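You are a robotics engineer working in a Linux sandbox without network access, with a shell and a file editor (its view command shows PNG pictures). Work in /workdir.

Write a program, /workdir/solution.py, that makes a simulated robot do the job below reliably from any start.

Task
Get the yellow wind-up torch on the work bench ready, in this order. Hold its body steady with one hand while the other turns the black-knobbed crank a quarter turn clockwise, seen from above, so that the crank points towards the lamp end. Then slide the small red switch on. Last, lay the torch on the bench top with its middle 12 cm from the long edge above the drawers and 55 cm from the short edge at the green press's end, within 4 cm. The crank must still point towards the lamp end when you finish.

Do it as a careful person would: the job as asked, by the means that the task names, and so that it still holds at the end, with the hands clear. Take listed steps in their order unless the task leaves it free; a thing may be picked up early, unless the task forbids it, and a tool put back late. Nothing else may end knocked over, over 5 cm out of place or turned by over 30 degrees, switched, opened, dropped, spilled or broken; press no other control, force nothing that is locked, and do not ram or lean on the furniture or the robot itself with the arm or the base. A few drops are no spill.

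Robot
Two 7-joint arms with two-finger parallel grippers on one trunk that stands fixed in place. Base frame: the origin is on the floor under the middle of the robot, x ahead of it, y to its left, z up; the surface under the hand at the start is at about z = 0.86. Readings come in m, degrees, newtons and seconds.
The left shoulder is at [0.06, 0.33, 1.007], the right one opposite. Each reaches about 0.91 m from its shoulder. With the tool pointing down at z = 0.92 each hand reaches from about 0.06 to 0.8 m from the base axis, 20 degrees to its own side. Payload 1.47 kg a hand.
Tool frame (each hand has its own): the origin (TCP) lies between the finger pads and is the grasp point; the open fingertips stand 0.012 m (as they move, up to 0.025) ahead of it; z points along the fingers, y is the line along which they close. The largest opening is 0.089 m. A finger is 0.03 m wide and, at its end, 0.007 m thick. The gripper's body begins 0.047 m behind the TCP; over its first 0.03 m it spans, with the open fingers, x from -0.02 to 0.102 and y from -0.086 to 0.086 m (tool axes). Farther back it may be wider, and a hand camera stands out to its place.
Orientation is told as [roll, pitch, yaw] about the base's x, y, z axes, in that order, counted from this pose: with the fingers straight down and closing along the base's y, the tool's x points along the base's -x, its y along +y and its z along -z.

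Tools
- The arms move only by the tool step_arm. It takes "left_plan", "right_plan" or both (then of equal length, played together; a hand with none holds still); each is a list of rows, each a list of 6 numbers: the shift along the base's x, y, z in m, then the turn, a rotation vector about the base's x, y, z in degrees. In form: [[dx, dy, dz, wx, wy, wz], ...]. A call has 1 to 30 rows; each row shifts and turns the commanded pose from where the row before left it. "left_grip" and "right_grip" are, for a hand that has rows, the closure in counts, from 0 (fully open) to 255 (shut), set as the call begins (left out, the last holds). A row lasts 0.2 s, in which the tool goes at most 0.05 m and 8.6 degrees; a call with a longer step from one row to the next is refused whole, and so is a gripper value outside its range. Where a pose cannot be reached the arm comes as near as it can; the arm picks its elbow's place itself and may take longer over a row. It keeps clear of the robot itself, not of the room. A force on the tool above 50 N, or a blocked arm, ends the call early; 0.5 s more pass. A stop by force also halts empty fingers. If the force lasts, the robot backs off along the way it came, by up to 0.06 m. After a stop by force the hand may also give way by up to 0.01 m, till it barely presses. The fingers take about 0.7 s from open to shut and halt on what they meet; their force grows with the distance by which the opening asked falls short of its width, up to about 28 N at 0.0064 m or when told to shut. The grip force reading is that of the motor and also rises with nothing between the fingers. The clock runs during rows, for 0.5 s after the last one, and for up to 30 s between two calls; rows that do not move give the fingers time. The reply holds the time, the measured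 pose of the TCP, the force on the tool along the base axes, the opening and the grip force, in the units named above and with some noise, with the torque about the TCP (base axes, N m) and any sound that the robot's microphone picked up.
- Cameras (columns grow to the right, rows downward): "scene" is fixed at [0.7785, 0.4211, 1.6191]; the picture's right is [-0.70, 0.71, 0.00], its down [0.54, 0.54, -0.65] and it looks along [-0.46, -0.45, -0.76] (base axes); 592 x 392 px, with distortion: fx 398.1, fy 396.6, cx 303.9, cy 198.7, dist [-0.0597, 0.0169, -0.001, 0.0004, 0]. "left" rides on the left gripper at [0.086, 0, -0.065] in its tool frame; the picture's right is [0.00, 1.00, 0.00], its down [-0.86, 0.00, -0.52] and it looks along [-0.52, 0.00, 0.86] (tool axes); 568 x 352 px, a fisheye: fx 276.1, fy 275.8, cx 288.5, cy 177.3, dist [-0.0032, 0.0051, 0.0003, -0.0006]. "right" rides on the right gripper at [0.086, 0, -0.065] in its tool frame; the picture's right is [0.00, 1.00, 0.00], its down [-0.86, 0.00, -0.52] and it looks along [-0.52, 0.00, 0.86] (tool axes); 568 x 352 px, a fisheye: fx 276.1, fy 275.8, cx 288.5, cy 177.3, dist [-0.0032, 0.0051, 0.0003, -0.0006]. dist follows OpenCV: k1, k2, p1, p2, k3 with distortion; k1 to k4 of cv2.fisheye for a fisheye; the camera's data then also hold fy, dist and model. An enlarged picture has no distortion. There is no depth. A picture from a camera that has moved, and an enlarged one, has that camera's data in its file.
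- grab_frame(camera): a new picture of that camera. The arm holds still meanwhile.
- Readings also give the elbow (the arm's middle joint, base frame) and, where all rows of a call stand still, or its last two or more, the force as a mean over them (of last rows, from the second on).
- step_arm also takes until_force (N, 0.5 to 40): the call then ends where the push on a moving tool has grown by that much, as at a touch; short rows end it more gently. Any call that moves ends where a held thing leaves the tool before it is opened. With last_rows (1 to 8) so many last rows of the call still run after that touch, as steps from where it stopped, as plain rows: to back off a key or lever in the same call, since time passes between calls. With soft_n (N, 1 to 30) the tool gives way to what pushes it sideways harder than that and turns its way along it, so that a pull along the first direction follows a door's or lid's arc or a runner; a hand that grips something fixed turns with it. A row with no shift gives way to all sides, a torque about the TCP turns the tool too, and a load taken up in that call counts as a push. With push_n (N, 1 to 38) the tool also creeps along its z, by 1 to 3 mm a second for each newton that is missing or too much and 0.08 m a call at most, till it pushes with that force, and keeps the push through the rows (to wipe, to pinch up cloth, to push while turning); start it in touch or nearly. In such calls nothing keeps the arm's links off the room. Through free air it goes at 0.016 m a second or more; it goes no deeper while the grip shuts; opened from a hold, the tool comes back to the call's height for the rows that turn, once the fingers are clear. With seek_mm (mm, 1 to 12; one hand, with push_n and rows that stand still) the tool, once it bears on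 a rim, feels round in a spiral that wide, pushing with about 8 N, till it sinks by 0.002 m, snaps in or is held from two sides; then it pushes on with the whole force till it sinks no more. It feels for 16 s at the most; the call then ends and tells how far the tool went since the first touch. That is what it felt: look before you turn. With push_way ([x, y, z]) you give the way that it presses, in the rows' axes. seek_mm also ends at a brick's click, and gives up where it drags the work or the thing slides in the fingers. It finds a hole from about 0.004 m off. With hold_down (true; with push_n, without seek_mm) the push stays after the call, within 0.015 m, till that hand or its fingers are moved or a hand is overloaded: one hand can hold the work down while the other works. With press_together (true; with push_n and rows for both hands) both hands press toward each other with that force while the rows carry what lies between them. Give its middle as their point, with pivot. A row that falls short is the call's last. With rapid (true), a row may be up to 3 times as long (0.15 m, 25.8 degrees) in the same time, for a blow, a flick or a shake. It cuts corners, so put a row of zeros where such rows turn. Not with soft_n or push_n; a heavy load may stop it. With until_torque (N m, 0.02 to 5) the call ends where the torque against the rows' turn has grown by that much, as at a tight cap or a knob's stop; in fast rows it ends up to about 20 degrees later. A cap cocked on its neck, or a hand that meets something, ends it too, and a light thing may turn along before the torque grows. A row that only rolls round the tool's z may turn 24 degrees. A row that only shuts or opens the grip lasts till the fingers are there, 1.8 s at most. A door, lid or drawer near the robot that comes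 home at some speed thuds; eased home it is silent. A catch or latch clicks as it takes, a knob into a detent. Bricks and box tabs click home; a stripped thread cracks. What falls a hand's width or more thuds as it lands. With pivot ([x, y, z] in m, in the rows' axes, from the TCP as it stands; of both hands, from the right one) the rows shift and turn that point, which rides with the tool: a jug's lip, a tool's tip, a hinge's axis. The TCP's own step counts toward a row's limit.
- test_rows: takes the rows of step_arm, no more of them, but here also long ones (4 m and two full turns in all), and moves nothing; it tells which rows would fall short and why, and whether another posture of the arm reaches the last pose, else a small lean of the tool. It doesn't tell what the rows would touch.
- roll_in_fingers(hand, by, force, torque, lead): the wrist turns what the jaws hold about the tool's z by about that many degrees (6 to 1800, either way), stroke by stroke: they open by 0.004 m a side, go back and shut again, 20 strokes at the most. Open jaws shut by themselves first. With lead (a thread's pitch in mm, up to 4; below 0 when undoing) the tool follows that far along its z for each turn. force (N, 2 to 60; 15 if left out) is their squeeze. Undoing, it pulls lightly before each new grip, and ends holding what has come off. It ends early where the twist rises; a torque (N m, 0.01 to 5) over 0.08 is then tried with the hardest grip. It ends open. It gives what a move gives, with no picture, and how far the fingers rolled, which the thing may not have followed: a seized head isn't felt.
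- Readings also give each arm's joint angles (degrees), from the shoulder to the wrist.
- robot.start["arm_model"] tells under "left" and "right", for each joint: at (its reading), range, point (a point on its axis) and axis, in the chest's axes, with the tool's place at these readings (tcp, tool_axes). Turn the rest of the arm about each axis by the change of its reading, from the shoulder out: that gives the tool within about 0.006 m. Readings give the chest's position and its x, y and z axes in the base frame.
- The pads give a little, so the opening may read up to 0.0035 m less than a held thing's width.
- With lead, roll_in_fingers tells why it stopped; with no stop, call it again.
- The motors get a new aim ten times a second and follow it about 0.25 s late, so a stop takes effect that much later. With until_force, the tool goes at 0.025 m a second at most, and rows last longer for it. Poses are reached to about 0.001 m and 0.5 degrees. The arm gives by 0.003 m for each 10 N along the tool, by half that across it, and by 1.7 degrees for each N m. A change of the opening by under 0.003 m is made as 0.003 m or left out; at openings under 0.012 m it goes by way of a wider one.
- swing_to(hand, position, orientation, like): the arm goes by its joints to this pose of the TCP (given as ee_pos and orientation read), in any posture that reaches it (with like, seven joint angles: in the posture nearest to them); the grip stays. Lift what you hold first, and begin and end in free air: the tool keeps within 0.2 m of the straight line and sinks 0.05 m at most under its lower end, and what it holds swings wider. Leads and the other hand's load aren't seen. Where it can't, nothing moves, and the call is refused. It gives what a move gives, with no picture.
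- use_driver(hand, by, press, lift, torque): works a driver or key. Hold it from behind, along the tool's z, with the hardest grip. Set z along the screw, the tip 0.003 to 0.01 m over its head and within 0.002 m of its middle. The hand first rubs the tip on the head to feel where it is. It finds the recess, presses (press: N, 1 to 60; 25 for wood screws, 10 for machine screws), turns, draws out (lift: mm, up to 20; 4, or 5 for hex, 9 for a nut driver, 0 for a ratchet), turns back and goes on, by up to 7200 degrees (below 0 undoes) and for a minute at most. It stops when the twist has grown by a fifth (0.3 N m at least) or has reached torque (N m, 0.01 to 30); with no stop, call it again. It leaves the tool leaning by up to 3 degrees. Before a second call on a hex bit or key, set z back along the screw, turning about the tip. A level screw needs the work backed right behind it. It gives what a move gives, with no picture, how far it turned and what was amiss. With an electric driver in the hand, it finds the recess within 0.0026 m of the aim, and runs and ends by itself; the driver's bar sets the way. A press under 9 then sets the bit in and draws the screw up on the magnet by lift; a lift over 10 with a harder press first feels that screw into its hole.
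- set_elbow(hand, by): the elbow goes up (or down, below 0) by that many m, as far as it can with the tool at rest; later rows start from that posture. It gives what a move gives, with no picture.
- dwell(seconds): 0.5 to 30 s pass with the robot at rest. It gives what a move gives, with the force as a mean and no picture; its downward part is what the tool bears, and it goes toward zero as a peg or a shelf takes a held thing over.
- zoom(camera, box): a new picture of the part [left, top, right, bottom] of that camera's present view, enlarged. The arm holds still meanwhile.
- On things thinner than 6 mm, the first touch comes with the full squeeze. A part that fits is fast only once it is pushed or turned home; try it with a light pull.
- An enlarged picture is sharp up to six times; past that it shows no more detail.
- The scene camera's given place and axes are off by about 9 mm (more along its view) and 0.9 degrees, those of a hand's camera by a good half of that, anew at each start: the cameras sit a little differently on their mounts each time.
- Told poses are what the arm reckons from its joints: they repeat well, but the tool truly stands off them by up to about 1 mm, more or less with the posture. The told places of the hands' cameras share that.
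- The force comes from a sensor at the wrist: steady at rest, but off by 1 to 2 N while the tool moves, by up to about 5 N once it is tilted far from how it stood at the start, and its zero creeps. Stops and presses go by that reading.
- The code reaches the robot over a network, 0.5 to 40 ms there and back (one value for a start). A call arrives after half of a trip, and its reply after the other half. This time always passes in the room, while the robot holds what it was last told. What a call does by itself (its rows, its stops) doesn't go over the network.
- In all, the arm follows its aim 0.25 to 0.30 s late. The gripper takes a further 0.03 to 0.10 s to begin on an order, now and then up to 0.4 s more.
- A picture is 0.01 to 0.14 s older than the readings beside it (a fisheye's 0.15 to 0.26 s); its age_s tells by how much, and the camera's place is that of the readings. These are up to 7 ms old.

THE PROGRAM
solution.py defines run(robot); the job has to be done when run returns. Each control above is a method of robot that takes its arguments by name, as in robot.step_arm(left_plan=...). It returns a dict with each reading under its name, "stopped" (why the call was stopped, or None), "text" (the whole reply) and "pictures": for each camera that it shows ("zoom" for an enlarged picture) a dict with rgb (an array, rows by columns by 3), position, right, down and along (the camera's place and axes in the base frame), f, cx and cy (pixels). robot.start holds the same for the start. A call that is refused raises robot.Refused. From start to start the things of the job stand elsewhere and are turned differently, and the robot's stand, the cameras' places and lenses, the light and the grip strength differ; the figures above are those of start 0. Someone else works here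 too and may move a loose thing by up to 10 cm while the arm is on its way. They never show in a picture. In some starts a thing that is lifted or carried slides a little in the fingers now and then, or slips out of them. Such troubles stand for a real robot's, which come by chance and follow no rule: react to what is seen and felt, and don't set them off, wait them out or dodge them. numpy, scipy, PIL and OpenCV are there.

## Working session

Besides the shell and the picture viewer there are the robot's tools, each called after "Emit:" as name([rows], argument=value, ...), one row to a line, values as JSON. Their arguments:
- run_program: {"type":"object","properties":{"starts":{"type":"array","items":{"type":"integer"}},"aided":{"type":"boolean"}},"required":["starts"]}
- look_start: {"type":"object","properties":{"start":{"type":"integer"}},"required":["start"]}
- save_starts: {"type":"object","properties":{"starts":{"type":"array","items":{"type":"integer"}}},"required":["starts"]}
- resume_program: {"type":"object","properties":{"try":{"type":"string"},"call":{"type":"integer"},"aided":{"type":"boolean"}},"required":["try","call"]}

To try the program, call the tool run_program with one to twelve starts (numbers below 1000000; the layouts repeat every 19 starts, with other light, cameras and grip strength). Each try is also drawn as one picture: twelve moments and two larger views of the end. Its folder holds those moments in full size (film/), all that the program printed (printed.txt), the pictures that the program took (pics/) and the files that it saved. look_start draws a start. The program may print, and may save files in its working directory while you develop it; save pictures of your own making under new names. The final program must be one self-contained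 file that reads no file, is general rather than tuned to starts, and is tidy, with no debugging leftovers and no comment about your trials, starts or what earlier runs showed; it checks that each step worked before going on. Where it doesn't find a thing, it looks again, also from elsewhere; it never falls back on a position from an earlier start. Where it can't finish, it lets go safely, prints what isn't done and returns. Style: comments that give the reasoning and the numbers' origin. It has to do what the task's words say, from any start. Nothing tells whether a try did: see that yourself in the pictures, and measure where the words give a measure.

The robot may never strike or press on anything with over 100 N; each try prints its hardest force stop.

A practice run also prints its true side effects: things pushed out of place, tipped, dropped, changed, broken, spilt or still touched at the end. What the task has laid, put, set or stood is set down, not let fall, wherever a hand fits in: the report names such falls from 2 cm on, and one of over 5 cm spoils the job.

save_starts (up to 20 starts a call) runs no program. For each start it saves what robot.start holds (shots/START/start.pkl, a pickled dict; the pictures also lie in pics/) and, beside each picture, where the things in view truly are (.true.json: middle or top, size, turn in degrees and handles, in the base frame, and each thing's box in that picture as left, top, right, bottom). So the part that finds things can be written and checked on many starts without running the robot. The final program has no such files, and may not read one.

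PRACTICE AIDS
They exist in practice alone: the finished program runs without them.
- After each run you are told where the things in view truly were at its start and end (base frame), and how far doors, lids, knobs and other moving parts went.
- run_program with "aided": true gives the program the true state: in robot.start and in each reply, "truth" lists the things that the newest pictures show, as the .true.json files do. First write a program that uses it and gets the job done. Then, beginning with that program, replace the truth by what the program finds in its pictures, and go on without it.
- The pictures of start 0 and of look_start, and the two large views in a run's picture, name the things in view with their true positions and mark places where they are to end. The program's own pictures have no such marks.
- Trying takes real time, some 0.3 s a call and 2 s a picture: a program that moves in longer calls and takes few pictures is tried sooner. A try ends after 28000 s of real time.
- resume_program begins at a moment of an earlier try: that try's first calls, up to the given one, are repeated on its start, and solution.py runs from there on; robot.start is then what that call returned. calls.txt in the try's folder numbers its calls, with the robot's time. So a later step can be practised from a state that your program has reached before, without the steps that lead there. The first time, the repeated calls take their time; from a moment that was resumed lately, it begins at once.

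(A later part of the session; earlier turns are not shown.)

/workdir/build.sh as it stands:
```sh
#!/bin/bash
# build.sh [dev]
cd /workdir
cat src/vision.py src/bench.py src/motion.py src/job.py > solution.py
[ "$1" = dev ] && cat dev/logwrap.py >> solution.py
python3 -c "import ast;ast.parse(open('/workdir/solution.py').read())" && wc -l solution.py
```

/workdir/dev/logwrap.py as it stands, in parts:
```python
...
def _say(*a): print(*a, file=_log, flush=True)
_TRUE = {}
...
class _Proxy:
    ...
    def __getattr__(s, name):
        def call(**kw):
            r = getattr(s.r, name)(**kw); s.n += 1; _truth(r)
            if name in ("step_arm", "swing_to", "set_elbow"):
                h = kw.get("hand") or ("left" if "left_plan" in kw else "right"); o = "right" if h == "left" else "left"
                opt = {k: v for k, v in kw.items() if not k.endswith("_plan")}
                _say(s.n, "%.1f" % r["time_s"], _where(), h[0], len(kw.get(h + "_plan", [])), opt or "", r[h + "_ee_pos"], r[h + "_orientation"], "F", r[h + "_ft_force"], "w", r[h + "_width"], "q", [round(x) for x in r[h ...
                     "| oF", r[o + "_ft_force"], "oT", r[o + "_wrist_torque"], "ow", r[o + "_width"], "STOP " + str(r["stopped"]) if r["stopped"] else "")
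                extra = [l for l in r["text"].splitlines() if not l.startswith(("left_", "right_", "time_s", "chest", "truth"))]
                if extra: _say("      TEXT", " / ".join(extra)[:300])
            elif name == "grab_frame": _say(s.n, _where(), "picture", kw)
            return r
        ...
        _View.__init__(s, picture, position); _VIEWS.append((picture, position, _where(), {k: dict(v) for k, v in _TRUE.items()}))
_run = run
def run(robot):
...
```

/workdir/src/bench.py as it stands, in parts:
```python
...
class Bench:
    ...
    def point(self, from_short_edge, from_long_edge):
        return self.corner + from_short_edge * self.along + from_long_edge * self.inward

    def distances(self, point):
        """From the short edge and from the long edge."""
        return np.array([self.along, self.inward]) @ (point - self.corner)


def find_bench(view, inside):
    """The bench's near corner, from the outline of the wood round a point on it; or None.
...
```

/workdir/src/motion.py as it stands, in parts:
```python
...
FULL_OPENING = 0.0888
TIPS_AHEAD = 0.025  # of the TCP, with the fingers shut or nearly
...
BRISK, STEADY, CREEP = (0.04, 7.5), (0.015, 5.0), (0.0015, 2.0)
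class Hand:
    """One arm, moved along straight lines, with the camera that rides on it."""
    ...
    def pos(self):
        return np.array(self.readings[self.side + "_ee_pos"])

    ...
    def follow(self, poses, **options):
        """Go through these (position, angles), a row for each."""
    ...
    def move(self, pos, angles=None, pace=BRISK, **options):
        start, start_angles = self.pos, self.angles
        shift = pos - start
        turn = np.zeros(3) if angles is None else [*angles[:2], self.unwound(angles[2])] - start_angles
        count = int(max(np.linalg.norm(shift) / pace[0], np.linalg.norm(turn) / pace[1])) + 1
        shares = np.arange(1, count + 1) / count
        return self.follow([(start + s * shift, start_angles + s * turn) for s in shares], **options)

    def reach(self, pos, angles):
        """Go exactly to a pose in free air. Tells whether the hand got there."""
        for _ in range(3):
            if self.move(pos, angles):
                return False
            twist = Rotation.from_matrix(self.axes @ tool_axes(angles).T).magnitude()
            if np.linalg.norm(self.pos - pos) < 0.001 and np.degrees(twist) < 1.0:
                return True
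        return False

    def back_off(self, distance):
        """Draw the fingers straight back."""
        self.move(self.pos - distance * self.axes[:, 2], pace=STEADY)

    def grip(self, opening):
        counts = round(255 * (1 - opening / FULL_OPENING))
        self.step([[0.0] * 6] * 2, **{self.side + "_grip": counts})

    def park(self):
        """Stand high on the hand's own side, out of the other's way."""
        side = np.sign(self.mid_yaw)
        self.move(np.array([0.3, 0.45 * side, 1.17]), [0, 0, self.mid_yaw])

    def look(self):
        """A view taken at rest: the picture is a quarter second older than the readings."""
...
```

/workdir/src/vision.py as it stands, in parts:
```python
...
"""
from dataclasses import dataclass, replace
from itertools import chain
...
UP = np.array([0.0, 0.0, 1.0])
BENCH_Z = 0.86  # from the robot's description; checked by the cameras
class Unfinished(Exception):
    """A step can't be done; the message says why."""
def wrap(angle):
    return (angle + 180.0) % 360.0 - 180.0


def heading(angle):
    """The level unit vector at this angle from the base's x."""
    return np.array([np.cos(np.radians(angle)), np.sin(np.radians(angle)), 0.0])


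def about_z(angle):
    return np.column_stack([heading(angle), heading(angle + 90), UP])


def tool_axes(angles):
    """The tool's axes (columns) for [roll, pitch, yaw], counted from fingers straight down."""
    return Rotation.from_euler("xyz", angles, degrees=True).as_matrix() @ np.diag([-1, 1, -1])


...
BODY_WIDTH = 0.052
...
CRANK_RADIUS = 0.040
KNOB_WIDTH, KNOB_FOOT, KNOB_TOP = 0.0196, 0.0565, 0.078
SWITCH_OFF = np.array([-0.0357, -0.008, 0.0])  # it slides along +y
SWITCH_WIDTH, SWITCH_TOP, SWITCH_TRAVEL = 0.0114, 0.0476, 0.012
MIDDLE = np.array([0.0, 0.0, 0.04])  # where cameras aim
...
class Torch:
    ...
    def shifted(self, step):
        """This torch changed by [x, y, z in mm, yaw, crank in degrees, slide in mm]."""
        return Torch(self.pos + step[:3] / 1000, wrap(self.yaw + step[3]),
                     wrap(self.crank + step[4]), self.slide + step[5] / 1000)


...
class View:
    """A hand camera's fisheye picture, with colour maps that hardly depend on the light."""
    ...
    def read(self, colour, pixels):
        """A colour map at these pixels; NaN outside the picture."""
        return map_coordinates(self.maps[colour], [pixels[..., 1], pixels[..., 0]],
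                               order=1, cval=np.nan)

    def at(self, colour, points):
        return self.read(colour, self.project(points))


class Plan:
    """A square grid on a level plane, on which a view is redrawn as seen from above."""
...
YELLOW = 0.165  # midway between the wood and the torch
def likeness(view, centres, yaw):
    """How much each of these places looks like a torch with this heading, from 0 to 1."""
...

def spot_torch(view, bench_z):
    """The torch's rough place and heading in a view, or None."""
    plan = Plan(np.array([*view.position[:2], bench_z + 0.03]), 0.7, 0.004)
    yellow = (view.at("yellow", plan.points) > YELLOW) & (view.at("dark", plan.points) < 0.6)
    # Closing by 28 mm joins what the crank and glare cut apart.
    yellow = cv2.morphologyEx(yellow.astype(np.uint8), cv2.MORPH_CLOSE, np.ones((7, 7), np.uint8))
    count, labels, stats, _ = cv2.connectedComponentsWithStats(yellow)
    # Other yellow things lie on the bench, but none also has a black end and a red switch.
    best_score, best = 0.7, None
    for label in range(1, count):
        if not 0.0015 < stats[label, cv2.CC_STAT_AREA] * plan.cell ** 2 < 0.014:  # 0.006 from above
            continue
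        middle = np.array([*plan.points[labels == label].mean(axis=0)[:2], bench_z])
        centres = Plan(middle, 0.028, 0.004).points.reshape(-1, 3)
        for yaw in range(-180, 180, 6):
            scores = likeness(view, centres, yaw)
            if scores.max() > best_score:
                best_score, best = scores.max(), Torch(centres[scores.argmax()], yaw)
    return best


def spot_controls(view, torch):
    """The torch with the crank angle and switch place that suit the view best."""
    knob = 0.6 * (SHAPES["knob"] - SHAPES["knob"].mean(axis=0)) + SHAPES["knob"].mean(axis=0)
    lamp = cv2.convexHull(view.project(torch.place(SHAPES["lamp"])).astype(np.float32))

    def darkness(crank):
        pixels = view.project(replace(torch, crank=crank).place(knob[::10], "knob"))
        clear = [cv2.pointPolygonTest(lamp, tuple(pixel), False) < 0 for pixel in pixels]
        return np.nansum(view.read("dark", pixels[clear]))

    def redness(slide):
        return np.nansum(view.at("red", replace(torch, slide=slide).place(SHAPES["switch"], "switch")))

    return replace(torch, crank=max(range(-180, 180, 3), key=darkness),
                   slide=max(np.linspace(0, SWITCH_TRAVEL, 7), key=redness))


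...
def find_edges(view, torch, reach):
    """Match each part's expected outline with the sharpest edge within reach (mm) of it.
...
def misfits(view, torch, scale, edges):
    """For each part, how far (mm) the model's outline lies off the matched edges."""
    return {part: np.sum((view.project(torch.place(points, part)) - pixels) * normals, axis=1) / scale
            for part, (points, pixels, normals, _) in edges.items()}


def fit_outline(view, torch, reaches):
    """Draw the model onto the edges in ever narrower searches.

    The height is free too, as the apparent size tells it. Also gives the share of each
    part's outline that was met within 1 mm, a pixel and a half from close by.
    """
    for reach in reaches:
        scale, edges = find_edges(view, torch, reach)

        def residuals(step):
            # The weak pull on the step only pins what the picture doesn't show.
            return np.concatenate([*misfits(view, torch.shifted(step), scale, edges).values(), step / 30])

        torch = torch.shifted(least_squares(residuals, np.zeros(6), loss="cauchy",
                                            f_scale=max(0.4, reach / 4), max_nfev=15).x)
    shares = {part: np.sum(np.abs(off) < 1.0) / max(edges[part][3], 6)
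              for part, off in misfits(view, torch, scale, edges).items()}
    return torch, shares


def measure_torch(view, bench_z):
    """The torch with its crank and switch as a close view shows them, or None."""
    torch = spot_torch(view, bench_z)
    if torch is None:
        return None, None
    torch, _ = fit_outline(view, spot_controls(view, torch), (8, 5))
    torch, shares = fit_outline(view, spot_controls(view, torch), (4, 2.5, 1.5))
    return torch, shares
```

View /workdir/view/a.png

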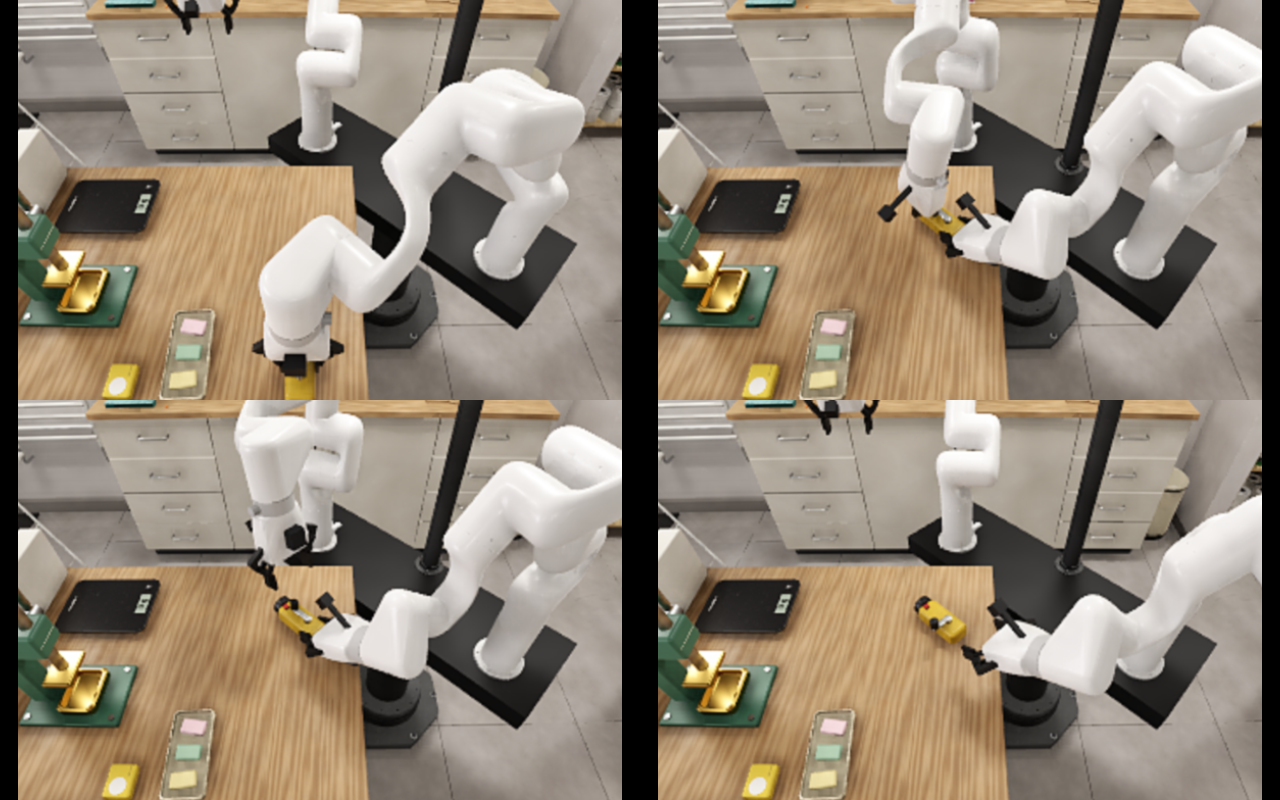

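```bash
cd /workdir && python3 - <<'E'
s=open('src/vision.py').read()
a=s.index('def spot_torch(view, bench_z):'); b=s.index('def spot_controls')
s=s[:a]+'''def guess_torches(view, bench_z):
    """Rough places and headings of the yellow things that might be the torch, likeliest first."""
    plan = Plan(np.array([*view.position[:2], bench_z + 0.03]), 0.7, 0.004)
    yellow = (view.at("yellow", plan.points) > YELLOW) & (view.at("dark", plan.points) < 0.6)
    # Closing by 28 mm joins what the crank and glare cut apart.
    yellow = cv2.morphologyEx(yellow.astype(np.uint8), cv2.MORPH_CLOSE, np.ones((7, 7), np.uint8))
    count, labels, stats, _ = cv2.connectedComponentsWithStats(yellow)
    guesses = []
    for label in range(1, count):
        if not 0.0015 < stats[label, cv2.CC_STAT_AREA] * plan.cell ** 2 < 0.014:  # 0.006 from above
            continue
        middle = np.array([*plan.points[labels == label].mean(axis=0)[:2], bench_z])
        centres = Plan(middle, 0.028, 0.004).points.reshape(-1, 3)
        yaws = np.arange(-180.0, 180.0, 6.0)
        scores = np.array([likeness(view, centres, yaw) for yaw in yaws])
        turn, place = np.unravel_index(scores.argmax(), scores.shape)
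        if scores.max() > 0.6:  # with its switch hidden the torch makes 0.8 at best
            guesses.append((scores.max(), Torch(centres[place], yaws[turn])))
    return [torch for _, torch in sorted(guesses, key=lambda guess: -guess[0])]


'''+s[b:]
a=s.index('def fit_outline(')
s=s[:a]+'''def fit_outline(view, torch, reaches):
    """Draw the model onto the edges in ever narrower searches.

    The height is free too, as the apparent size tells it. Also gives the share of each
    part's outline that was met within 1 mm, or within a pixel and a half from afar.
    """
    for reach in reaches:
        scale, edges = find_edges(view, torch, reach)

        def residuals(step):
            # The weak pull on the step only pins what the picture doesn't show.
            return np.concatenate([*misfits(view, torch.shifted(step), scale, edges).values(), step / 30])

        torch = torch.shifted(least_squares(residuals, np.zeros(6), loss="cauchy",
                                            f_scale=max(0.4, reach / 4), max_nfev=15).x)
    shares = {part: np.sum(np.abs(off) < max(1.0, 1.5 / scale)) / max(edges[part][3], 6)
              for part, off in misfits(view, torch, scale, edges).items()}
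    return torch, shares


def find_torch(view, bench_z):
    """The torch with its crank and switch, and how well each part was seen; or (None, None).

    Other yellow things lie on the bench, so a guess counts only if the outline bears it out.
    """
    for guess in guess_torches(view, bench_z):
        torch, _ = fit_outline(view, spot_controls(view, guess), (8, 5))
        torch, shares = fit_outline(view, spot_controls(view, torch), (4, 2.5, 1.5))
        if shares["body"] > 0.6:
            return torch, shares
    return None, None
'''
open('src/vision.py','w').write(s)
E
cat > dev/t_spot.py <<'E'
import pickle,sys,time,json
exec(open('src/vision.py').read())
np.set_printoptions(precision=1,suppress=True,linewidth=170)
good=[];bad=[]
for n in range(59):
    s=pickle.load(open(f'shots/{n}/start.pkl','rb'))
    T={}
    for c in('scene','left','right'):
        for t in json.load(open(f'shots/{n}/pics/000_{c}.true.json'))['things']: T[t['name']]=t
    c=np.array(T['wind-up torch']['centre']);c[2]=.86
    for h in('left','right'):
        view=View(s['pictures'][h],s['pictures'][h]['position'])
        for k,g in enumerate(guess_torches(view,0.86)):
            t,_=fit_outline(view, spot_controls(view, g), (8, 5))
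            t,sh=fit_outline(view, spot_controls(view, t), (4, 2.5, 1.5))
            ok=np.linalg.norm((g.pos-c)[:2])<0.04
            (good if ok else bad).append([n,h=='left',k,*((t.pos-c)*1000),wrap(t.yaw-T['wind-up torch']['yaw']),*[100*x for x in sh.values()]])
good=np.array(good);bad=np.array(bad)
print(len(good),'good; pct 0,5,50,95,100');print(np.percentile(good,[0,5,50,95,100],axis=0))
print(good[np.argsort(good[:,7])[:6]])
print(len(bad),'bad');print(bad[np.argsort(-bad[:,7])[:8]])
E
python3 dev/t_spot.py
```

```text
118 good; pct 0,5,50,95,100
[[  0.    0.    0.  -10.4 -10.9 -17.5  -1.2  80.4  33.3   0.   87.5]
 [  2.9   0.    0.   -7.7  -9.3 -15.2  -0.6  91.   42.7   0.   93.2]
 [ 29.    0.5   0.    0.   -1.7  -3.    0.1 100.   93.3  87.5 100. ]
 [ 55.1   1.    0.    8.8   4.3   6.8   0.8 100.  100.  100.  100. ]
 [ 58.    1.    0.   12.   10.7  16.7   1.2 100.  100.  100.  100. ]]
[[ 33.    1.    0.   -5.9  -1.3   0.2   0.1  80.4  93.3  81.2 100. ]
 [ 52.    1.    0.   -2.8  -3.   -1.4   0.7  81.2 100.  100.  100. ]
 [ 47.    1.    0.    1.6  -0.1   6.5   1.2  82.2 100.   90.9 100. ]
 [ 28.    1.    0.   -7.6  -6.2   3.3   0.2  84.4 100.   72.7 100. ]
 [ 10.    1.    0.   -2.1  -7.5   2.6   1.   85.4 100.  100.  100. ]
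 [ 39.    1.    0.    4.7  -4.8  -3.6   0.2  89.6  78.6 100.  100. ]]
171 bad
[[  33.     0.     2.   603.  -376.   -86.6  174.8   58.7    0.     0.     0. ]
 [   0.     0.     1.   438.4 -274.7   -3.2   30.8   53.8   28.6    0.    15.4]
 [  49.     0.     1.   541.  -211.5    2.    18.9   53.8   35.7   25.    42.9]
 [  52.     0.     2.   509.6 -370.   -30.8  -14.2   52.8   23.1   37.5   25. ]
 [  28.     0.     1.   435.6 -279.3  -24.3  -30.1   50.    20.    25.    21.4]
 [  52.     0.     1.   357.  -327.1  -16.4   -0.8   50.    33.3   25.    23.1]
 [  16.     0.     1.   471.1 -224.5   -5.1 -150.5   50.    26.7   25.    33.3]
 [  54.     0.     1.   487.2 -238.7   -9.6 -150.2   48.6   26.7   25.    25. ]]
```

```bash
cd /workdir && python3 - <<'E'
s=open('src/vision.py').read()
s=s.replace('''        if shares["body"] > 0.6:
            return torch, shares''','''        if shares["body"] > 0.65 and abs(torch.pos[2] - bench_z) < 0.04:
            return torch, shares''')
open('src/vision.py','w').write(s)
s=open('src/motion.py').read()
s=s.replace('''            if np.linalg.norm(self.pos - pos) < 0.001 and np.degrees(twist) < 1.0:''','''            if np.linalg.norm(self.pos - pos) < 0.002 and np.degrees(twist) < 1.5:''')
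open('src/motion.py','w').write(s)
E
cat > src/job.py <<'E'


# ---------------------------------------------------------------------------- the job

FROM_SHORT_EDGE, FROM_LONG_EDGE = 0.55, 0.12
TRIES = 4
TOUCH = 6.0  # ends a guarded move; three times the force reading's error in motion

# Both arms have reach to spare here, the right one even when it leans away from the robot.
WORK_SPOT, WORK_YAW = np.array([0.40, -0.04, 0.0]), 90.0

# Where the left TCP goes on the torch. From above: between switch and crank, the palm 7 mm
# over the knob. On the tail: leaning 60 degrees, which leaves the top free; the fingers then
# pass 12 mm under the crank and end 6 mm over the bench.
TOP_GRIP = np.array([-0.010, 0.0, 0.038])
TAIL_GRIP, TAIL_LEAN = np.array([0.057, 0.0, 0.031]), 60.0
LIFT = 0.018  # enough to clear the bench, and little to fall if the torch slips

CRANK_TOLERANCE = 5.0  # the cameras read the crank to about 2 degrees
BLADE_WIDTH = 0.031    # of the shut fingers' end, which is 12 mm thick


class Job:
    def __init__(self, robot):
        self.robot = robot
        readings = dict(robot.start)
        self.left, self.right = Hand(robot, "left", readings), Hand(robot, "right", readings)
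        self.bench_z = BENCH_Z
        self.torch = self.bench = None
        self.lifted = False
        self.crank_done = self.switch_done = self.laid = False

    # ------------------------------------------------------------------------ finding

    def note(self, seen):
        """Take over where the torch was seen; it lies on the bench, whose height is known."""
        self.torch = replace(seen, pos=np.array([*seen.pos[:2], self.bench_z]))

    def overviews(self, hand):
        """Views from high up: ahead of the robot, to either side, and with the hand turned."""
        for x, y, yaw in ((0.35, 0.0, 0), (0.30, -0.15, 0), (0.45, 0.15, 20), (0.45, 0.0, hand.mid_yaw)):
            hand.move(np.array([*hand.pos[:2], max(hand.pos[2], self.bench_z + 0.2)]))
            hand.move(np.array([x, y, self.bench_z + 0.36]), [0, 0, yaw])
            yield hand.look()

    def find_scene(self):
        """Find the torch roughly, and the bench's corner."""
        pictures = [self.robot.start["pictures"][side] for side in ("right", "left")]
        for view in chain((View(p, p["position"]) for p in pictures), self.overviews(self.left)):
            seen, _ = find_torch(view, self.bench_z)
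            if seen:
                self.note(seen)
            if self.torch:
                self.bench = find_bench(view, self.torch.pos)
            if self.bench:
                return
        raise Unfinished("I can't find the " + ("bench's edges" if self.torch else "torch"))

    def search(self, hand):
        """Find the torch again after it has gone from where it was."""
        for view in self.overviews(hand):
            seen, _ = find_torch(view, self.bench_z)
            if seen:
                return self.note(seen)
        raise Unfinished("I have lost sight of the torch")

    def glance(self, hand, yaw, lean=0.0, aim=MIDDLE, gap=0.125):
        """One look, with the fingers pointing at a point of the torch from a gap away."""
        angles = [0, lean, yaw]
        hand.move(self.torch.place(aim) - gap * tool_axes(angles)[:, 2], angles)
        return find_torch(hand.look(), self.bench_z)

    def observe(self, hand, *stance):
        """Measure the torch from close by, following it if it isn't where it was."""
        for _ in range(TRIES):
            expected = self.torch
            seen, _ = self.glance(hand, *stance)
            if seen is None:
                self.search(hand)
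                continue
            self.note(seen)
            if np.linalg.norm(self.torch.pos - expected.pos) < 0.025:
                return seen
        raise Unfinished("I can't get a clear view of the torch")

    def inspect(self, hand):
        """Read crank and switch. From the lamp end neither hides the other."""
        for turn, lean, gap in ((0, -10, 0.125), (35, -20, 0.15), (70, -20, 0.15), (-20, -20, 0.15)):
            seen, shares = self.glance(hand, self.torch.yaw + turn, lean, MIDDLE, gap)
            if seen and min(shares["knob"], shares["switch"]) > 0.5:
                self.note(seen)
                self.crank_done = abs(seen.crank) < CRANK_TOLERANCE
                self.switch_done = seen.slide > SWITCH_TRAVEL - 0.0015
                return
        raise Unfinished("I can't make out the crank and the switch")

    def calibrate(self, hand, stances):
        """Find where the camera truly sits on the hand, from views round the torch.

        An error of the mount turns with the hand while the torch stays, so least squares
        tell the two apart. Views that disagree mean that the torch was moved meanwhile.
        """
        for _ in range(TRIES):
            rows, seen = [], []
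            for stance in stances:
                seen.append(self.observe(hand, *stance).pos)
                rows.append(np.hstack([np.eye(3), -hand.axes]))
            rows, seen = np.vstack(rows), np.concatenate(seen)
            # The views give the bench's height to 3 mm; the told one is better if it agrees.
            height = np.linalg.lstsq(rows, seen, rcond=None)[0][2]
            height = BENCH_Z if abs(height - BENCH_Z) < 0.008 else height
            rows, seen = np.delete(rows, 2, axis=1), seen - rows[:, 2] * height
            fit = np.linalg.lstsq(rows, seen, rcond=None)[0]
            if np.abs(rows @ fit - seen).max() < 0.003:
                hand.mount = hand.mount + fit[2:]
                self.bench_z = height
                return self.note(replace(self.torch, pos=fit[:2]))
            stances = stances[::-1]
        raise Unfinished("the views of the torch don't agree")

    def lies_at(self, place, yaw, within):
        return np.linalg.norm((self.torch.pos - place)[:2]) < within and abs(wrap(self.torch.yaw - yaw)) < 10

    # ------------------------------------------------------------------------ holding

    def grasp(self, point, lean, gap, flip=0):
        """One try at shutting the left hand on the body; flip turns the hand end for end."""
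        hand, expected = self.left, self.torch
        self.observe(hand, expected.yaw + flip, lean, point, gap)
        if not self.lies_at(expected.pos, expected.yaw, 0.025):
            return False
        target, angles = self.torch.place(point), [0, lean, self.torch.yaw + flip]
        outside = target - gap * tool_axes(angles)[:, 2]
        if not hand.reach(outside, angles):
            return False
        if not hand.move(target, angles, STEADY, until_force=TOUCH):
            # A last look between the open fingers: someone may have moved it on the way in.
            seen, shares = fit_outline(hand.look(), self.torch, (4, 2.5, 1.5))
            if shares["body"] > 0.35 and np.linalg.norm(seen.pos - self.torch.pos) < 0.006:
                hand.grip(0)
                if self.holding():
                    return True
                hand.grip(FULL_OPENING)
        hand.move(outside, pace=STEADY)
        return False

    def holding(self):
        """The pads give by up to 3.5 mm, so the opening may read that much less."""
        return -0.005 < self.left.width - BODY_WIDTH < 0.003

    def set_down(self):
        """Lower the torch till the bench bears it.

        A firm press, five times its weight, levels it if it has tipped in the fingers.
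        """
        if self.holding():
            low = np.array([*self.left.pos[:2], self.bench_z + TOP_GRIP[2] - 0.002])
            self.left.move(low, pace=CREEP, until_force=15)
        self.lifted = False

    def release(self):
        self.left.grip(FULL_OPENING)
        self.left.back_off(0.07)

    def carry(self, goal, yaw, within):
        """Bring the torch's middle to a place on the bench, and see that it lies there."""
        hand = self.left
        for _ in range(2 * TRIES):
            if self.lies_at(goal, yaw, within):
                return
            # The camera belongs at the lamp end, unless the wrist would come near its stop.
            flip = 0 if abs(wrap(self.torch.yaw - hand.mid_yaw)) < 135 else 180
            if not self.grasp(TOP_GRIP, 0, 0.065, flip):
                continue
            # A call ends by itself if the torch leaves the fingers.
            self.lifted = True
            if not hand.move(hand.pos + LIFT * UP, pace=(0.005, 2)) and self.holding():
                target = Torch(np.array([*goal[:2], self.bench_z + LIFT]), yaw).place(TOP_GRIP)
                hand.move(target, [0, 0, yaw + flip], STEADY)
            self.set_down()
            self.release()
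            under_hand = hand.angles[2] - flip
            self.note(replace(self.torch, pos=hand.pos - about_z(under_hand) @ TOP_GRIP, yaw=wrap(under_hand)))
            self.observe(hand, hand.angles[2])
        raise Unfinished("I can't carry the torch")

    def set_square(self):
        """Set the torch where both hands can work on it, well in from both edges."""
        along, inward = self.bench.distances(WORK_SPOT)
        self.carry(self.bench.point(max(along, 0.15), np.clip(inward, 0.10, 0.18)), WORK_YAW, 0.025)

    def hold_tail(self):
        for _ in range(TRIES):
            self.set_square()
            if self.grasp(TAIL_GRIP, TAIL_LEAN, 0.09):
                return
        raise Unfinished("I can't take hold of the torch's tail")

    # ------------------------------------------------------------------------ crank and switch

    def come_in(self, tips, angles):
        """Bring the right fingertips to a point: first from above, the last 3 cm along the fingers."""
        hand, ahead = self.right, tool_axes(angles)[:, 2]
        if not self.holding():
            raise Unfinished("the left hand has lost its hold")
        target = tips - TIPS_AHEAD * ahead
        hand.move(target - 0.03 * ahead + 0.06 * UP, angles)
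        return hand.reach(target - 0.03 * ahead, angles) and not hand.move(target, angles, STEADY, until_force=TOUCH)

    def on_knob(self, crank):
        """Tips and angles for the knob: pads across its way, 6 mm over the crank's arm.

        The hand leans 25 degrees away from the axle, clear of the left hand's camera.
        """
        tips = replace(self.torch, crank=crank).place([CRANK_RADIUS, 0, KNOB_FOOT + 0.006], "knob")
        return tips, [0, -25, self.torch.yaw + crank]

    def turn_crank(self):
        hand, loose = self.right, KNOB_WIDTH + 0.016
        for _ in range(TRIES):
            crank = self.torch.crank
            if not -30 < crank < 105:
                raise Unfinished("the crank stands where the hand can't take it")
            hand.grip(loose)
            if self.come_in(*self.on_knob(crank)):
                hand.grip(0)
                if abs(hand.width - KNOB_WIDTH) < 0.005:
                    # Two degrees past the aim make up for the arms' give under the crank's drag.
                    arc = np.linspace(crank, -2 * np.sign(crank), int(abs(crank) / 4) + 3)[1:]
                    hand.follow([(tips - TIPS_AHEAD * tool_axes(angles)[:, 2], angles)
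                                 for tips, angles in map(self.on_knob, arc)])
                hand.grip(loose)
            hand.back_off(0.04)
            hand.grip(FULL_OPENING)
            self.inspect(hand)
            if self.crank_done:
                return
        raise Unfinished("the crank doesn't come to point at the lamp")

    def slide_switch(self):
        """Push the switch with the narrow side of the shut fingers, between lamp and knob."""
        hand, run_up = self.right, 0.006
        for attempt in range(TRIES):
            # Leaning 15 degrees towards the lamp keeps the fingers' thicker part off the knob;
            # their lowest corner is then 2.5 mm over the body and 5 mm under the switch's top.
            behind = SWITCH_WIDTH / 2 + run_up + BLADE_WIDTH / 2
            tips = self.torch.place(SWITCH_OFF + [0, -behind, SWITCH_TOP - 0.0033])
            hand.grip(0)
            if self.come_in(tips, [-15, 0, self.torch.yaw + 90]):
                # Past the travel by the arms' give; further and harder at each new try.
                start, way = hand.pos, heading(self.torch.yaw + 90)
                hand.move(start + (run_up + SWITCH_TRAVEL + 0.002 * (attempt + 1)) * way, pace=CREEP,
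                          until_force=12 + 6 * attempt)
                hand.move(start, pace=STEADY)
            hand.back_off(0.06)
            hand.grip(FULL_OPENING)
            self.inspect(hand)
            if self.switch_done:
                return
        raise Unfinished("the switch doesn't slide on")

    # ------------------------------------------------------------------------ the whole

    def work_controls(self):
        self.hold_tail()
        self.inspect(self.right)
        if not self.crank_done:
            self.turn_crank()
        if not self.switch_done:
            self.slide_switch()
        if not self.crank_done:  # nudged by the push on the switch
            self.turn_crank()
        self.right.park()
        self.release()

    def lay_down(self):
        """Lay the torch along the long edge; the edges are found to 16 mm of the 40 allowed."""
        goal = self.bench.point(FROM_SHORT_EDGE, FROM_LONG_EDGE)
        yaw = np.degrees(np.arctan2(self.bench.along[1], self.bench.along[0]))
        self.carry(goal, yaw, 0.012)
        self.inspect(self.left)
        self.laid = self.lies_at(goal, yaw, 0.018)

    def do(self):
        self.right.park()
        self.find_scene()
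        # Stances are (yaw, lean): two opposite ones tell the level error, a leaning one the height.
        self.calibrate(self.left, [(0, 0), (90, 30), (180, 0)])
        self.set_square()
        self.left.park()
        self.calibrate(self.right, [(-90, 30), (-180, 0), (-270, 0)])
        self.right.park()
        for _ in range(TRIES):
            if not (self.crank_done and self.switch_done):
                self.laid = False
                self.work_controls()
            self.lay_down()
            if self.crank_done and self.switch_done and self.laid:
                return self.left.park()
        raise Unfinished("the torch doesn't stay as it should")

    def let_go(self):
        """Leave the torch on the bench and draw both hands clear."""
        if self.lifted:
            self.set_down()
        for hand in (self.right, self.left):
            if hand.pos[2] < self.bench_z + 0.12:
                # Only a hand on the knob or the body has to open; shut fingers come out as they are.
                if hand.width > 0.01:
                    hand.grip(min(hand.width + 0.03, FULL_OPENING))
                hand.back_off(0.08)
            hand.park()

    def left_to_do(self):
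        steps = {"turning the crank": self.crank_done, "sliding the switch on": self.switch_done,
                 "laying the torch in its place": self.laid}
        return ", ".join(step for step, done in steps.items() if not done)


def run(robot):
    job = Job(robot)
    try:
        job.do()
    except (Unfinished, robot.Refused) as why:
        print(f"Stopped: {why}. Not done: {job.left_to_do() or 'nothing'}.")
        with suppress(robot.Refused):
            job.let_go()
    else:
        along, inward = job.bench.distances(job.torch.pos)
        print(f"Done: switch on, crank {abs(job.torch.crank):.0f} degrees off the lamp, middle "
              f"{100 * inward:.1f} cm from the long edge and {100 * along:.1f} cm from the short one.")
E
sed -i 's/^from dataclasses import dataclass, replace/from contextlib import suppress\nfrom dataclasses import dataclass, replace/' src/vision.py
python3 - <<'E'
s=open('/workdir/dev/logwrap.py').read()
s=s.replace('("left_", "right_", "time_s", "chest", "truth")','("left_", "right_", "time_s", "chest", "truth", "left joints", "right joints", "stopped in")')
s=s.replace('"STOP " + str(r["stopped"])','"STOP " + str(r["stopped"])[:110]')
s=s.replace('''_run = run''','''_set_down = Job.set_down
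def _sd(s):
    if s.robot.start.get("truth"):
        s.left.look(); _say("      CARRIED", _TRUE.get("wind-up torch"))
    _set_down(s)
Job.set_down = _sd
_run = run''')
open('/workdir/dev/logwrap.py','w').write(s)
E
./build.sh dev
```

```text
839 solution.py
```

Emit:
run_program(starts=[0,1,2,3,4,5,6,7,8,9], aided=true)

```text
start 0: the program ran to its end; ended at 173 s after 102 calls; force stops 0; side effects: none; picture: runs/008_start0/film.png
truly, at the start (base frame, m): wind-up torch middle [0.414, 0.041, 0.883], turned 18.0 degrees; torch crank middle [0.448, 0.025, 0.917], turned to 0.0 degrees (shut 0.0, open 360.0); torch switch middle [0.382, 0.022, 0.904], slid to -0.0 (shut 0.0, open 0.012); bench top top [0.958, 0.527, 0.86], turned 45.0 degrees
truly, at the end (base frame, m): wind-up torch middle [0.638, 0.213, 0.883], turned 45.0 degrees; torch crank middle [0.64, 0.214, 0.917], turned to 87.2 degrees (shut 0.0, open 360.0); torch switch middle [0.61, 0.191, 0.904], slid to 0.012 (shut 0.0, open 0.012); bench top top [0.958, 0.527, 0.86], turned 45.0 degrees; kitchen scale tare button middle [0.593, -0.388, 0.879], slid to -0.0 (shut 0.0, open 0.002)
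truly, parts that move: torch crank turns from 0 (shut) to 360 (open) degrees: 0 at the start, -0.2 to 87.6 on the way, 87.2 at the end; torch switch slides from 0 (shut) to 12 (open) mm: -0 at the start, -0 to 12 on the way, 12 at the end; kitchen scale tare button slides from 0 (shut) to 2 (open) mm: -0 at the start, -0 to -0 on the way, -0 at the end; bench far right top drawer slides from 0 (shut) to 347 (open) mm: 0 at the start, 0 to 0 on the way, 0 at the end; press ram slides from 0 (shut) to 80 (open) mm: -0 at the start, -0 to -0 on the way, -0 at the end; print button slides from 0 (shut) to 3 (open) mm: -0 at the start, -0 to -0 on the way, -0 at the end; label word dial turns from -60 (shut) to 60 (open) degrees: -0 at the start, -0 to -0 on the way, -0 at the end
Done: switch on, crank 2 degrees off the lamp, middle 12.0 cm from the long edge and 54.9 cm from the short one.

start 1: the program ran to its end; ended at 176 s after 121 calls; force stops 0; side effects: none; picture: runs/008_start1/film.png
truly, at the start (base frame, m): wind-up torch middle [0.476, 0.045, 0.883], turned -132.0 degrees; torch crank middle [0.438, 0.042, 0.917], turned to 0.0 degrees (shut 0.0, open 360.0); torch switch middle [0.493, 0.077, 0.904], slid to -0.0 (shut 0.0, open 0.012); bench top top [0.958, 0.527, 0.86], turned 45.0 degrees
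truly, at the end (base frame, m): wind-up torch middle [0.401, -0.043, 0.883], turned 90.0 degrees; torch crank middle [0.404, -0.041, 0.917], turned to 83.4 degrees (shut 0.0, open 360.0); torch switch middle [0.408, -0.078, 0.904], slid to 0.0 (shut 0.0, open 0.012); kitchen scale tare button middle [0.593, -0.388, 0.879], slid to -0.0 (shut 0.0, open 0.002)
truly, parts that move: torch crank turns from 0 (shut) to 360 (open) degrees: 0 at the start, -1.8 to 83.4 on the way, 83.4 at the end; torch switch slides from 0 (shut) to 12 (open) mm: -0 at the start, -0 to -0 on the way, 0 at the end; kitchen scale tare button slides from 0 (shut) to 2 (open) mm: -0 at the start, -0 to -0 on the way, -0 at the end; bench far right top drawer slides from 0 (shut) to 347 (open) mm: 0 at the start, 0 to 0 on the way, 0 at the end; press ram slides from 0 (shut) to 80 (open) mm: -0 at the start, -0 to -0 on the way, -0 at the end
Stopped: the crank doesn't come to point at the lamp. Not done: turning the crank, sliding the switch on, laying the torch in its place.

start 2: the program ran to its end; ended at 481 s after 338 calls; force stops 0; side effects: none; picture: runs/008_start2/film.png
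truly, at the start (base frame, m): wind-up torch middle [0.346, -0.084, 0.883], turned 161.0 degrees; torch crank middle [0.328, -0.051, 0.917], turned to 0.0 degrees (shut 0.0, open 360.0); torch switch middle [0.382, -0.088, 0.904], slid to -0.0 (shut 0.0, open 0.012); bench top top [0.958, 0.527, 0.86], turned 45.0 degrees
truly, at the end (base frame, m): wind-up torch middle [0.641, 0.213, 0.883], turned 46.0 degrees; torch crank middle [0.643, 0.213, 0.917], turned to 85.8 degrees (shut 0.0, open 360.0); torch switch middle [0.613, 0.19, 0.904], slid to 0.012 (shut 0.0, open 0.012); bench top top [0.958, 0.527, 0.86], turned 45.0 degrees; kitchen scale tare button middle [0.593, -0.388, 0.879], slid to -0.0 (shut 0.0, open 0.002)
truly, parts that move: torch crank turns from 0 (shut) to 360 (open) degrees: 0 at the start, -0.2 to 85.8 on the way, 85.8 at the end; torch switch slides from 0 (shut) to 12 (open) mm: -0 at the start, -0 to 12 on the way, 12 at the end; kitchen scale tare button slides from 0 (shut) to 2 (open) mm: -0 at the start, -0 to -0 on the way, -0 at the end; bench far right top drawer slides from 0 (shut) to 347 (open) mm: 0 at the start, 0 to 0 on the way, 0 at the end; press ram slides from 0 (shut) to 80 (open) mm: -0 at the start, -0 to -0 on the way, -0 at the end; print button slides from 0 (shut) to 3 (open) mm: -0 at the start, -0 to -0 on the way, -0 at the end; label word dial turns from -60 (shut) to 60 (open) degrees: -0 at the start, -0 to -0 on the way, -0 at the end; battery test button slides from 0 (shut) to 3 (open) mm: -0 at the start, -0 to -0 on the way, -0 at the end
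Done: switch on, crank 4 degrees off the lamp, middle 12.0 cm from the long edge and 54.0 cm from the short one.

start 3: the program ran to its end; ended at 225 s after 143 calls; force stops 0; side effects: none; picture: runs/008_start3/film.png
truly, at the start (base frame, m): wind-up torch middle [0.421, 0.045, 0.883], turned -136.0 degrees; torch crank middle [0.384, 0.044, 0.917], turned to 0.0 degrees (shut 0.0, open 360.0); torch switch middle [0.441, 0.075, 0.904], slid to -0.0 (shut 0.0, open 0.012); bench top top [0.923, 0.491, 0.86], turned 45.0 degrees
truly, at the end (base frame, m): wind-up torch middle [0.612, 0.179, 0.883], turned 45.0 degrees; torch crank middle [0.615, 0.179, 0.917], turned to 85.6 degrees (shut 0.0, open 360.0); torch switch middle [0.584, 0.157, 0.904], slid to 0.012 (shut 0.0, open 0.012); bench top top [0.923, 0.491, 0.86], turned 45.0 degrees; kitchen scale tare button middle [0.558, -0.424, 0.879], slid to -0.0 (shut 0.0, open 0.002)
truly, parts that move: torch crank turns from 0 (shut) to 360 (open) degrees: 0 at the start, -0.8 to 85.7 on the way, 85.6 at the end; torch switch slides from 0 (shut) to 12 (open) mm: -0 at the start, -0 to 12 on the way, 12 at the end; kitchen scale tare button slides from 0 (shut) to 2 (open) mm: -0 at the start, -0 to -0 on the way, -0 at the end; bench far right top drawer slides from 0 (shut) to 347 (open) mm: 0 at the start, 0 to 0 on the way, 0 at the end; press ram slides from 0 (shut) to 80 (open) mm: -0 at the start, -0 to -0 on the way, -0 at the end; battery test button slides from 0 (shut) to 3 (open) mm: -0 at the start, -0 to -0 on the way, -0 at the end; print button slides from 0 (shut) to 3 (open) mm: -0 at the start, -0 to -0 on the way, -0 at the end; label word dial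 turns from -60 (shut) to 60 (open) degrees: -0 at the start, -0 to -0 on the way, -0 at the end
Done: switch on, crank 4 degrees off the lamp, middle 12.0 cm from the long edge and 55.0 cm from the short one.

start 4: the program ran to its end; ended at 477 s after 310 calls; force stops 0; side effects: none; picture: runs/008_start4/film.png
truly, at the start (base frame, m): wind-up torch middle [0.5, -0.007, 0.883], turned -176.0 degrees; torch crank middle [0.47, 0.017, 0.917], turned to 0.0 degrees (shut 0.0, open 360.0); torch switch middle [0.534, 0.004, 0.904], slid to -0.0 (shut 0.0, open 0.012); bench top top [0.958, 0.527, 0.86], turned 45.0 degrees
truly, at the end (base frame, m): wind-up torch middle [0.646, 0.216, 0.883], turned 44.0 degrees; torch crank middle [0.649, 0.215, 0.917], turned to 84.2 degrees (shut 0.0, open 360.0); torch switch middle [0.618, 0.194, 0.904], slid to 0.012 (shut 0.0, open 0.012); bench top top [0.958, 0.527, 0.86], turned 45.0 degrees; kitchen scale tare button middle [0.593, -0.388, 0.879], slid to -0.0 (shut 0.0, open 0.002)
truly, parts that move: torch crank turns from 0 (shut) to 360 (open) degrees: 0 at the start, -1.7 to 84.7 on the way, 84.2 at the end; torch switch slides from 0 (shut) to 12 (open) mm: -0 at the start, -0 to 12 on the way, 12 at the end; kitchen scale tare button slides from 0 (shut) to 2 (open) mm: -0 at the start, -0 to -0 on the way, -0 at the end; bench far right top drawer slides from 0 (shut) to 347 (open) mm: 0 at the start, 0 to 0 on the way, 0 at the end; press ram slides from 0 (shut) to 80 (open) mm: -0 at the start, -0 to -0 on the way, -0 at the end; battery test button slides from 0 (shut) to 3 (open) mm: -0 at the start, -0 to -0 on the way, -0 at the end; print button slides from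 0 (shut) to 3 (open) mm: -0 at the start, -0 to -0 on the way, -0 at the end; label word dial turns from -60 (shut) to 60 (open) degrees: -0 at the start, -0 to -0 on the way, -0 at the end
Stopped: the torch doesn't stay as it should. Not done: turning the crank.

start 5: the program ran to its end; ended at 166 s after 107 calls; force stops 0; side effects: none; picture: runs/008_start5/film.png
truly, at the start (base frame, m): wind-up torch middle [0.482, 0.088, 0.883], turned -107.0 degrees; torch crank middle [0.449, 0.069, 0.917], turned to 0.0 degrees (shut 0.0, open 360.0); torch switch middle [0.484, 0.124, 0.904], slid to -0.0 (shut 0.0, open 0.012); bench top top [0.994, 0.491, 0.86], turned 45.0 degrees
truly, at the end (base frame, m): wind-up torch middle [0.413, -0.055, 0.883], turned 90.0 degrees; torch crank middle [0.417, -0.053, 0.917], turned to 82.0 degrees (shut 0.0, open 360.0); torch switch middle [0.421, -0.09, 0.904], slid to 0.0 (shut 0.0, open 0.012); kitchen scale tare button middle [0.629, -0.424, 0.879], slid to -0.0 (shut 0.0, open 0.002)
truly, parts that move: torch crank turns from 0 (shut) to 360 (open) degrees: 0 at the start, -0.7 to 82 on the way, 82 at the end; torch switch slides from 0 (shut) to 12 (open) mm: -0 at the start, -0 to -0 on the way, 0 at the end; kitchen scale tare button slides from 0 (shut) to 2 (open) mm: -0 at the start, -0 to -0 on the way, -0 at the end; bench far right top drawer slides from 0 (shut) to 347 (open) mm: 0 at the start, 0 to 0 on the way, 0 at the end; bench far right second drawer slides from 0 (shut) to 347 (open) mm: 0 at the start, 0 to 0 on the way, 0 at the end
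Stopped: the crank doesn't come to point at the lamp. Not done: turning the crank, sliding the switch on, laying the torch in its place.

start 6: the program ran to its end; ended at 447 s after 291 calls; force stops 0; side effects: none; picture: runs/008_start6/film.png
truly, at the start (base frame, m): wind-up torch middle [0.431, -0.032, 0.883], turned -86.0 degrees; torch crank middle [0.407, -0.061, 0.917], turned to 0.0 degrees (shut 0.0, open 360.0); torch switch middle [0.421, 0.003, 0.904], slid to -0.0 (shut 0.0, open 0.012); bench top top [0.958, 0.527, 0.86], turned 45.0 degrees
truly, at the end (base frame, m): wind-up torch middle [0.643, 0.209, 0.883], turned 45.0 degrees; torch crank middle [0.645, 0.209, 0.917], turned to 87.6 degrees (shut 0.0, open 360.0); torch switch middle [0.615, 0.186, 0.904], slid to 0.012 (shut 0.0, open 0.012); bench top top [0.958, 0.527, 0.86], turned 45.0 degrees; kitchen scale tare button middle [0.593, -0.388, 0.879], slid to -0.0 (shut 0.0, open 0.002)
truly, parts that move: torch crank turns from 0 (shut) to 360 (open) degrees: 0 at the start, -0.1 to 87.6 on the way, 87.6 at the end; torch switch slides from 0 (shut) to 12 (open) mm: -0 at the start, -0 to 12 on the way, 12 at the end; kitchen scale tare button slides from 0 (shut) to 2 (open) mm: -0 at the start, -0 to -0 on the way, -0 at the end; bench far right top drawer slides from 0 (shut) to 347 (open) mm: 0 at the start, 0 to 0 on the way, 0 at the end; press ram slides from 0 (shut) to 80 (open) mm: -0 at the start, -0 to -0 on the way, -0 at the end; print button slides from 0 (shut) to 3 (open) mm: -0 at the start, -0 to -0 on the way, -0 at the end; label word dial turns from -60 (shut) to 60 (open) degrees: -0 at the start, -0 to -0 on the way, -0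 at the end; battery test button slides from 0 (shut) to 3 (open) mm: -0 at the start, -0 to -0 on the way, -0 at the end
Done: switch on, crank 3 degrees off the lamp, middle 11.9 cm from the long edge and 54.9 cm from the short one.

start 7: the program ran to its end; ended at 203 s after 126 calls; force stops 0; side effects: none; picture: runs/008_start7/film.png
truly, at the start (base frame, m): wind-up torch middle [0.492, 0.021, 0.883], turned -25.0 degrees; torch crank middle [0.507, -0.013, 0.917], turned to 0.0 degrees (shut 0.0, open 360.0); torch switch middle [0.457, 0.029, 0.904], slid to -0.0 (shut 0.0, open 0.012); bench top top [0.958, 0.456, 0.86], turned 45.0 degrees
truly, at the end (base frame, m): wind-up torch middle [0.648, 0.131, 0.883], turned 44.0 degrees; torch crank middle [0.65, 0.132, 0.917], turned to 88.3 degrees (shut 0.0, open 360.0); torch switch middle [0.619, 0.109, 0.904], slid to 0.012 (shut 0.0, open 0.012); bench top top [0.958, 0.456, 0.86], turned 45.0 degrees; kitchen scale tare button middle [0.593, -0.459, 0.879], slid to -0.0 (shut 0.0, open 0.002)
truly, parts that move: torch crank turns from 0 (shut) to 360 (open) degrees: 0 at the start, -1.1 to 88.6 on the way, 88.3 at the end; torch switch slides from 0 (shut) to 12 (open) mm: -0 at the start, -0 to 12 on the way, 12 at the end; kitchen scale tare button slides from 0 (shut) to 2 (open) mm: -0 at the start, -0 to -0 on the way, -0 at the end; bench far right top drawer slides from 0 (shut) to 347 (open) mm: 0 at the start, 0 to 0 on the way, 0 at the end; bench far right second drawer slides from 0 (shut) to 347 (open) mm: 0 at the start, 0 to 0 on the way, 0 at the end; press ram slides from 0 (shut) to 80 (open) mm: -0 at the start, -0 to -0 on the way, -0 at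 the end; battery test button slides from 0 (shut) to 3 (open) mm: -0 at the start, -0 to -0 on the way, -0 at the end; print button slides from 0 (shut) to 3 (open) mm: -0 at the start, -0 to -0 on the way, -0 at the end
Done: switch on, crank 1 degrees off the lamp, middle 12.1 cm from the long edge and 55.1 cm from the short one.

start 8: the program ran to its end; ended at 181 s after 113 calls; force stops 0; side effects: none; picture: runs/008_start8/film.png
truly, at the start (base frame, m): wind-up torch middle [0.327, -0.119, 0.883], turned 113.0 degrees; torch crank middle [0.341, -0.084, 0.917], turned to 0.0 degrees (shut 0.0, open 360.0); torch switch middle [0.349, -0.149, 0.904], slid to -0.0 (shut 0.0, open 0.012); bench top top [0.958, 0.456, 0.86], turned 45.0 degrees
truly, at the end (base frame, m): wind-up torch middle [0.647, 0.138, 0.883], turned 44.0 degrees; torch crank middle [0.65, 0.138, 0.917], turned to 84.8 degrees (shut 0.0, open 360.0); torch switch middle [0.619, 0.116, 0.904], slid to 0.012 (shut 0.0, open 0.012); bench top top [0.958, 0.456, 0.86], turned 45.0 degrees; kitchen scale tare button middle [0.593, -0.459, 0.879], slid to -0.0 (shut 0.0, open 0.002)
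truly, parts that move: torch crank turns from 0 (shut) to 360 (open) degrees: 0 at the start, -0.9 to 85.4 on the way, 84.8 at the end; torch switch slides from 0 (shut) to 12 (open) mm: -0 at the start, -0 to 12 on the way, 12 at the end; kitchen scale tare button slides from 0 (shut) to 2 (open) mm: -0 at the start, -0 to -0 on the way, -0 at the end; bench far right top drawer slides from 0 (shut) to 347 (open) mm: 0 at the start, 0 to 0 on the way, 0 at the end; press ram slides from 0 (shut) to 80 (open) mm: -0 at the start, -0 to -0 on the way, -0 at the end; battery test button slides from 0 (shut) to 3 (open) mm: -0 at the start, -0 to -0 on the way, -0 at the end; print button slides from 0 (shut) to 3 (open) mm: -0 at the start, -0 to -0 on the way, -0 at the end; label word dial turns from -60 (shut) to 60 (open) degrees: -0 at the start, -0 to -0 on the way, -0 at the end
Done: switch on, crank 5 degrees off the lamp, middle 12.1 cm from the long edge and 54.9 cm from the short one.

start 9: the program ran to its end; ended at 161 s after 107 calls; force stops 0; side effects: none; picture: runs/008_start9/film.png
truly, at the start (base frame, m): wind-up torch middle [0.449, 0.03, 0.883], turned 78.0 degrees; torch crank middle [0.48, 0.052, 0.917], turned to 0.0 degrees (shut 0.0, open 360.0); torch switch middle [0.45, -0.006, 0.904], slid to -0.0 (shut 0.0, open 0.012); bench top top [0.958, 0.527, 0.86], turned 45.0 degrees; kitchen scale tare button middle [0.593, -0.388, 0.879], slid to -0.0 (shut 0.0, open 0.002)
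truly, at the end (base frame, m): wind-up torch middle [0.4, -0.029, 0.883], turned 90.0 degrees; torch crank middle [0.403, -0.027, 0.917], turned to 82.7 degrees (shut 0.0, open 360.0); torch switch middle [0.408, -0.065, 0.904], slid to 0.0 (shut 0.0, open 0.012); kitchen scale tare button middle [0.593, -0.388, 0.879], slid to -0.0 (shut 0.0, open 0.002)
truly, parts that move: torch crank turns from 0 (shut) to 360 (open) degrees: 0 at the start, -0.1 to 82.7 on the way, 82.7 at the end; torch switch slides from 0 (shut) to 12 (open) mm: -0 at the start, -0 to -0 on the way, 0 at the end; kitchen scale tare button slides from 0 (shut) to 2 (open) mm: -0 at the start, -0 to -0 on the way, -0 at the end; bench far right top drawer slides from 0 (shut) to 347 (open) mm: 0 at the start, 0 to 0 on the way, 0 at the end; press ram slides from 0 (shut) to 80 (open) mm: -0 at the start, -0 to -0 on the way, -0 at the end
Stopped: the crank doesn't come to point at the lamp. Not done: turning the crank, sliding the switch on, laying the torch in its place.
```

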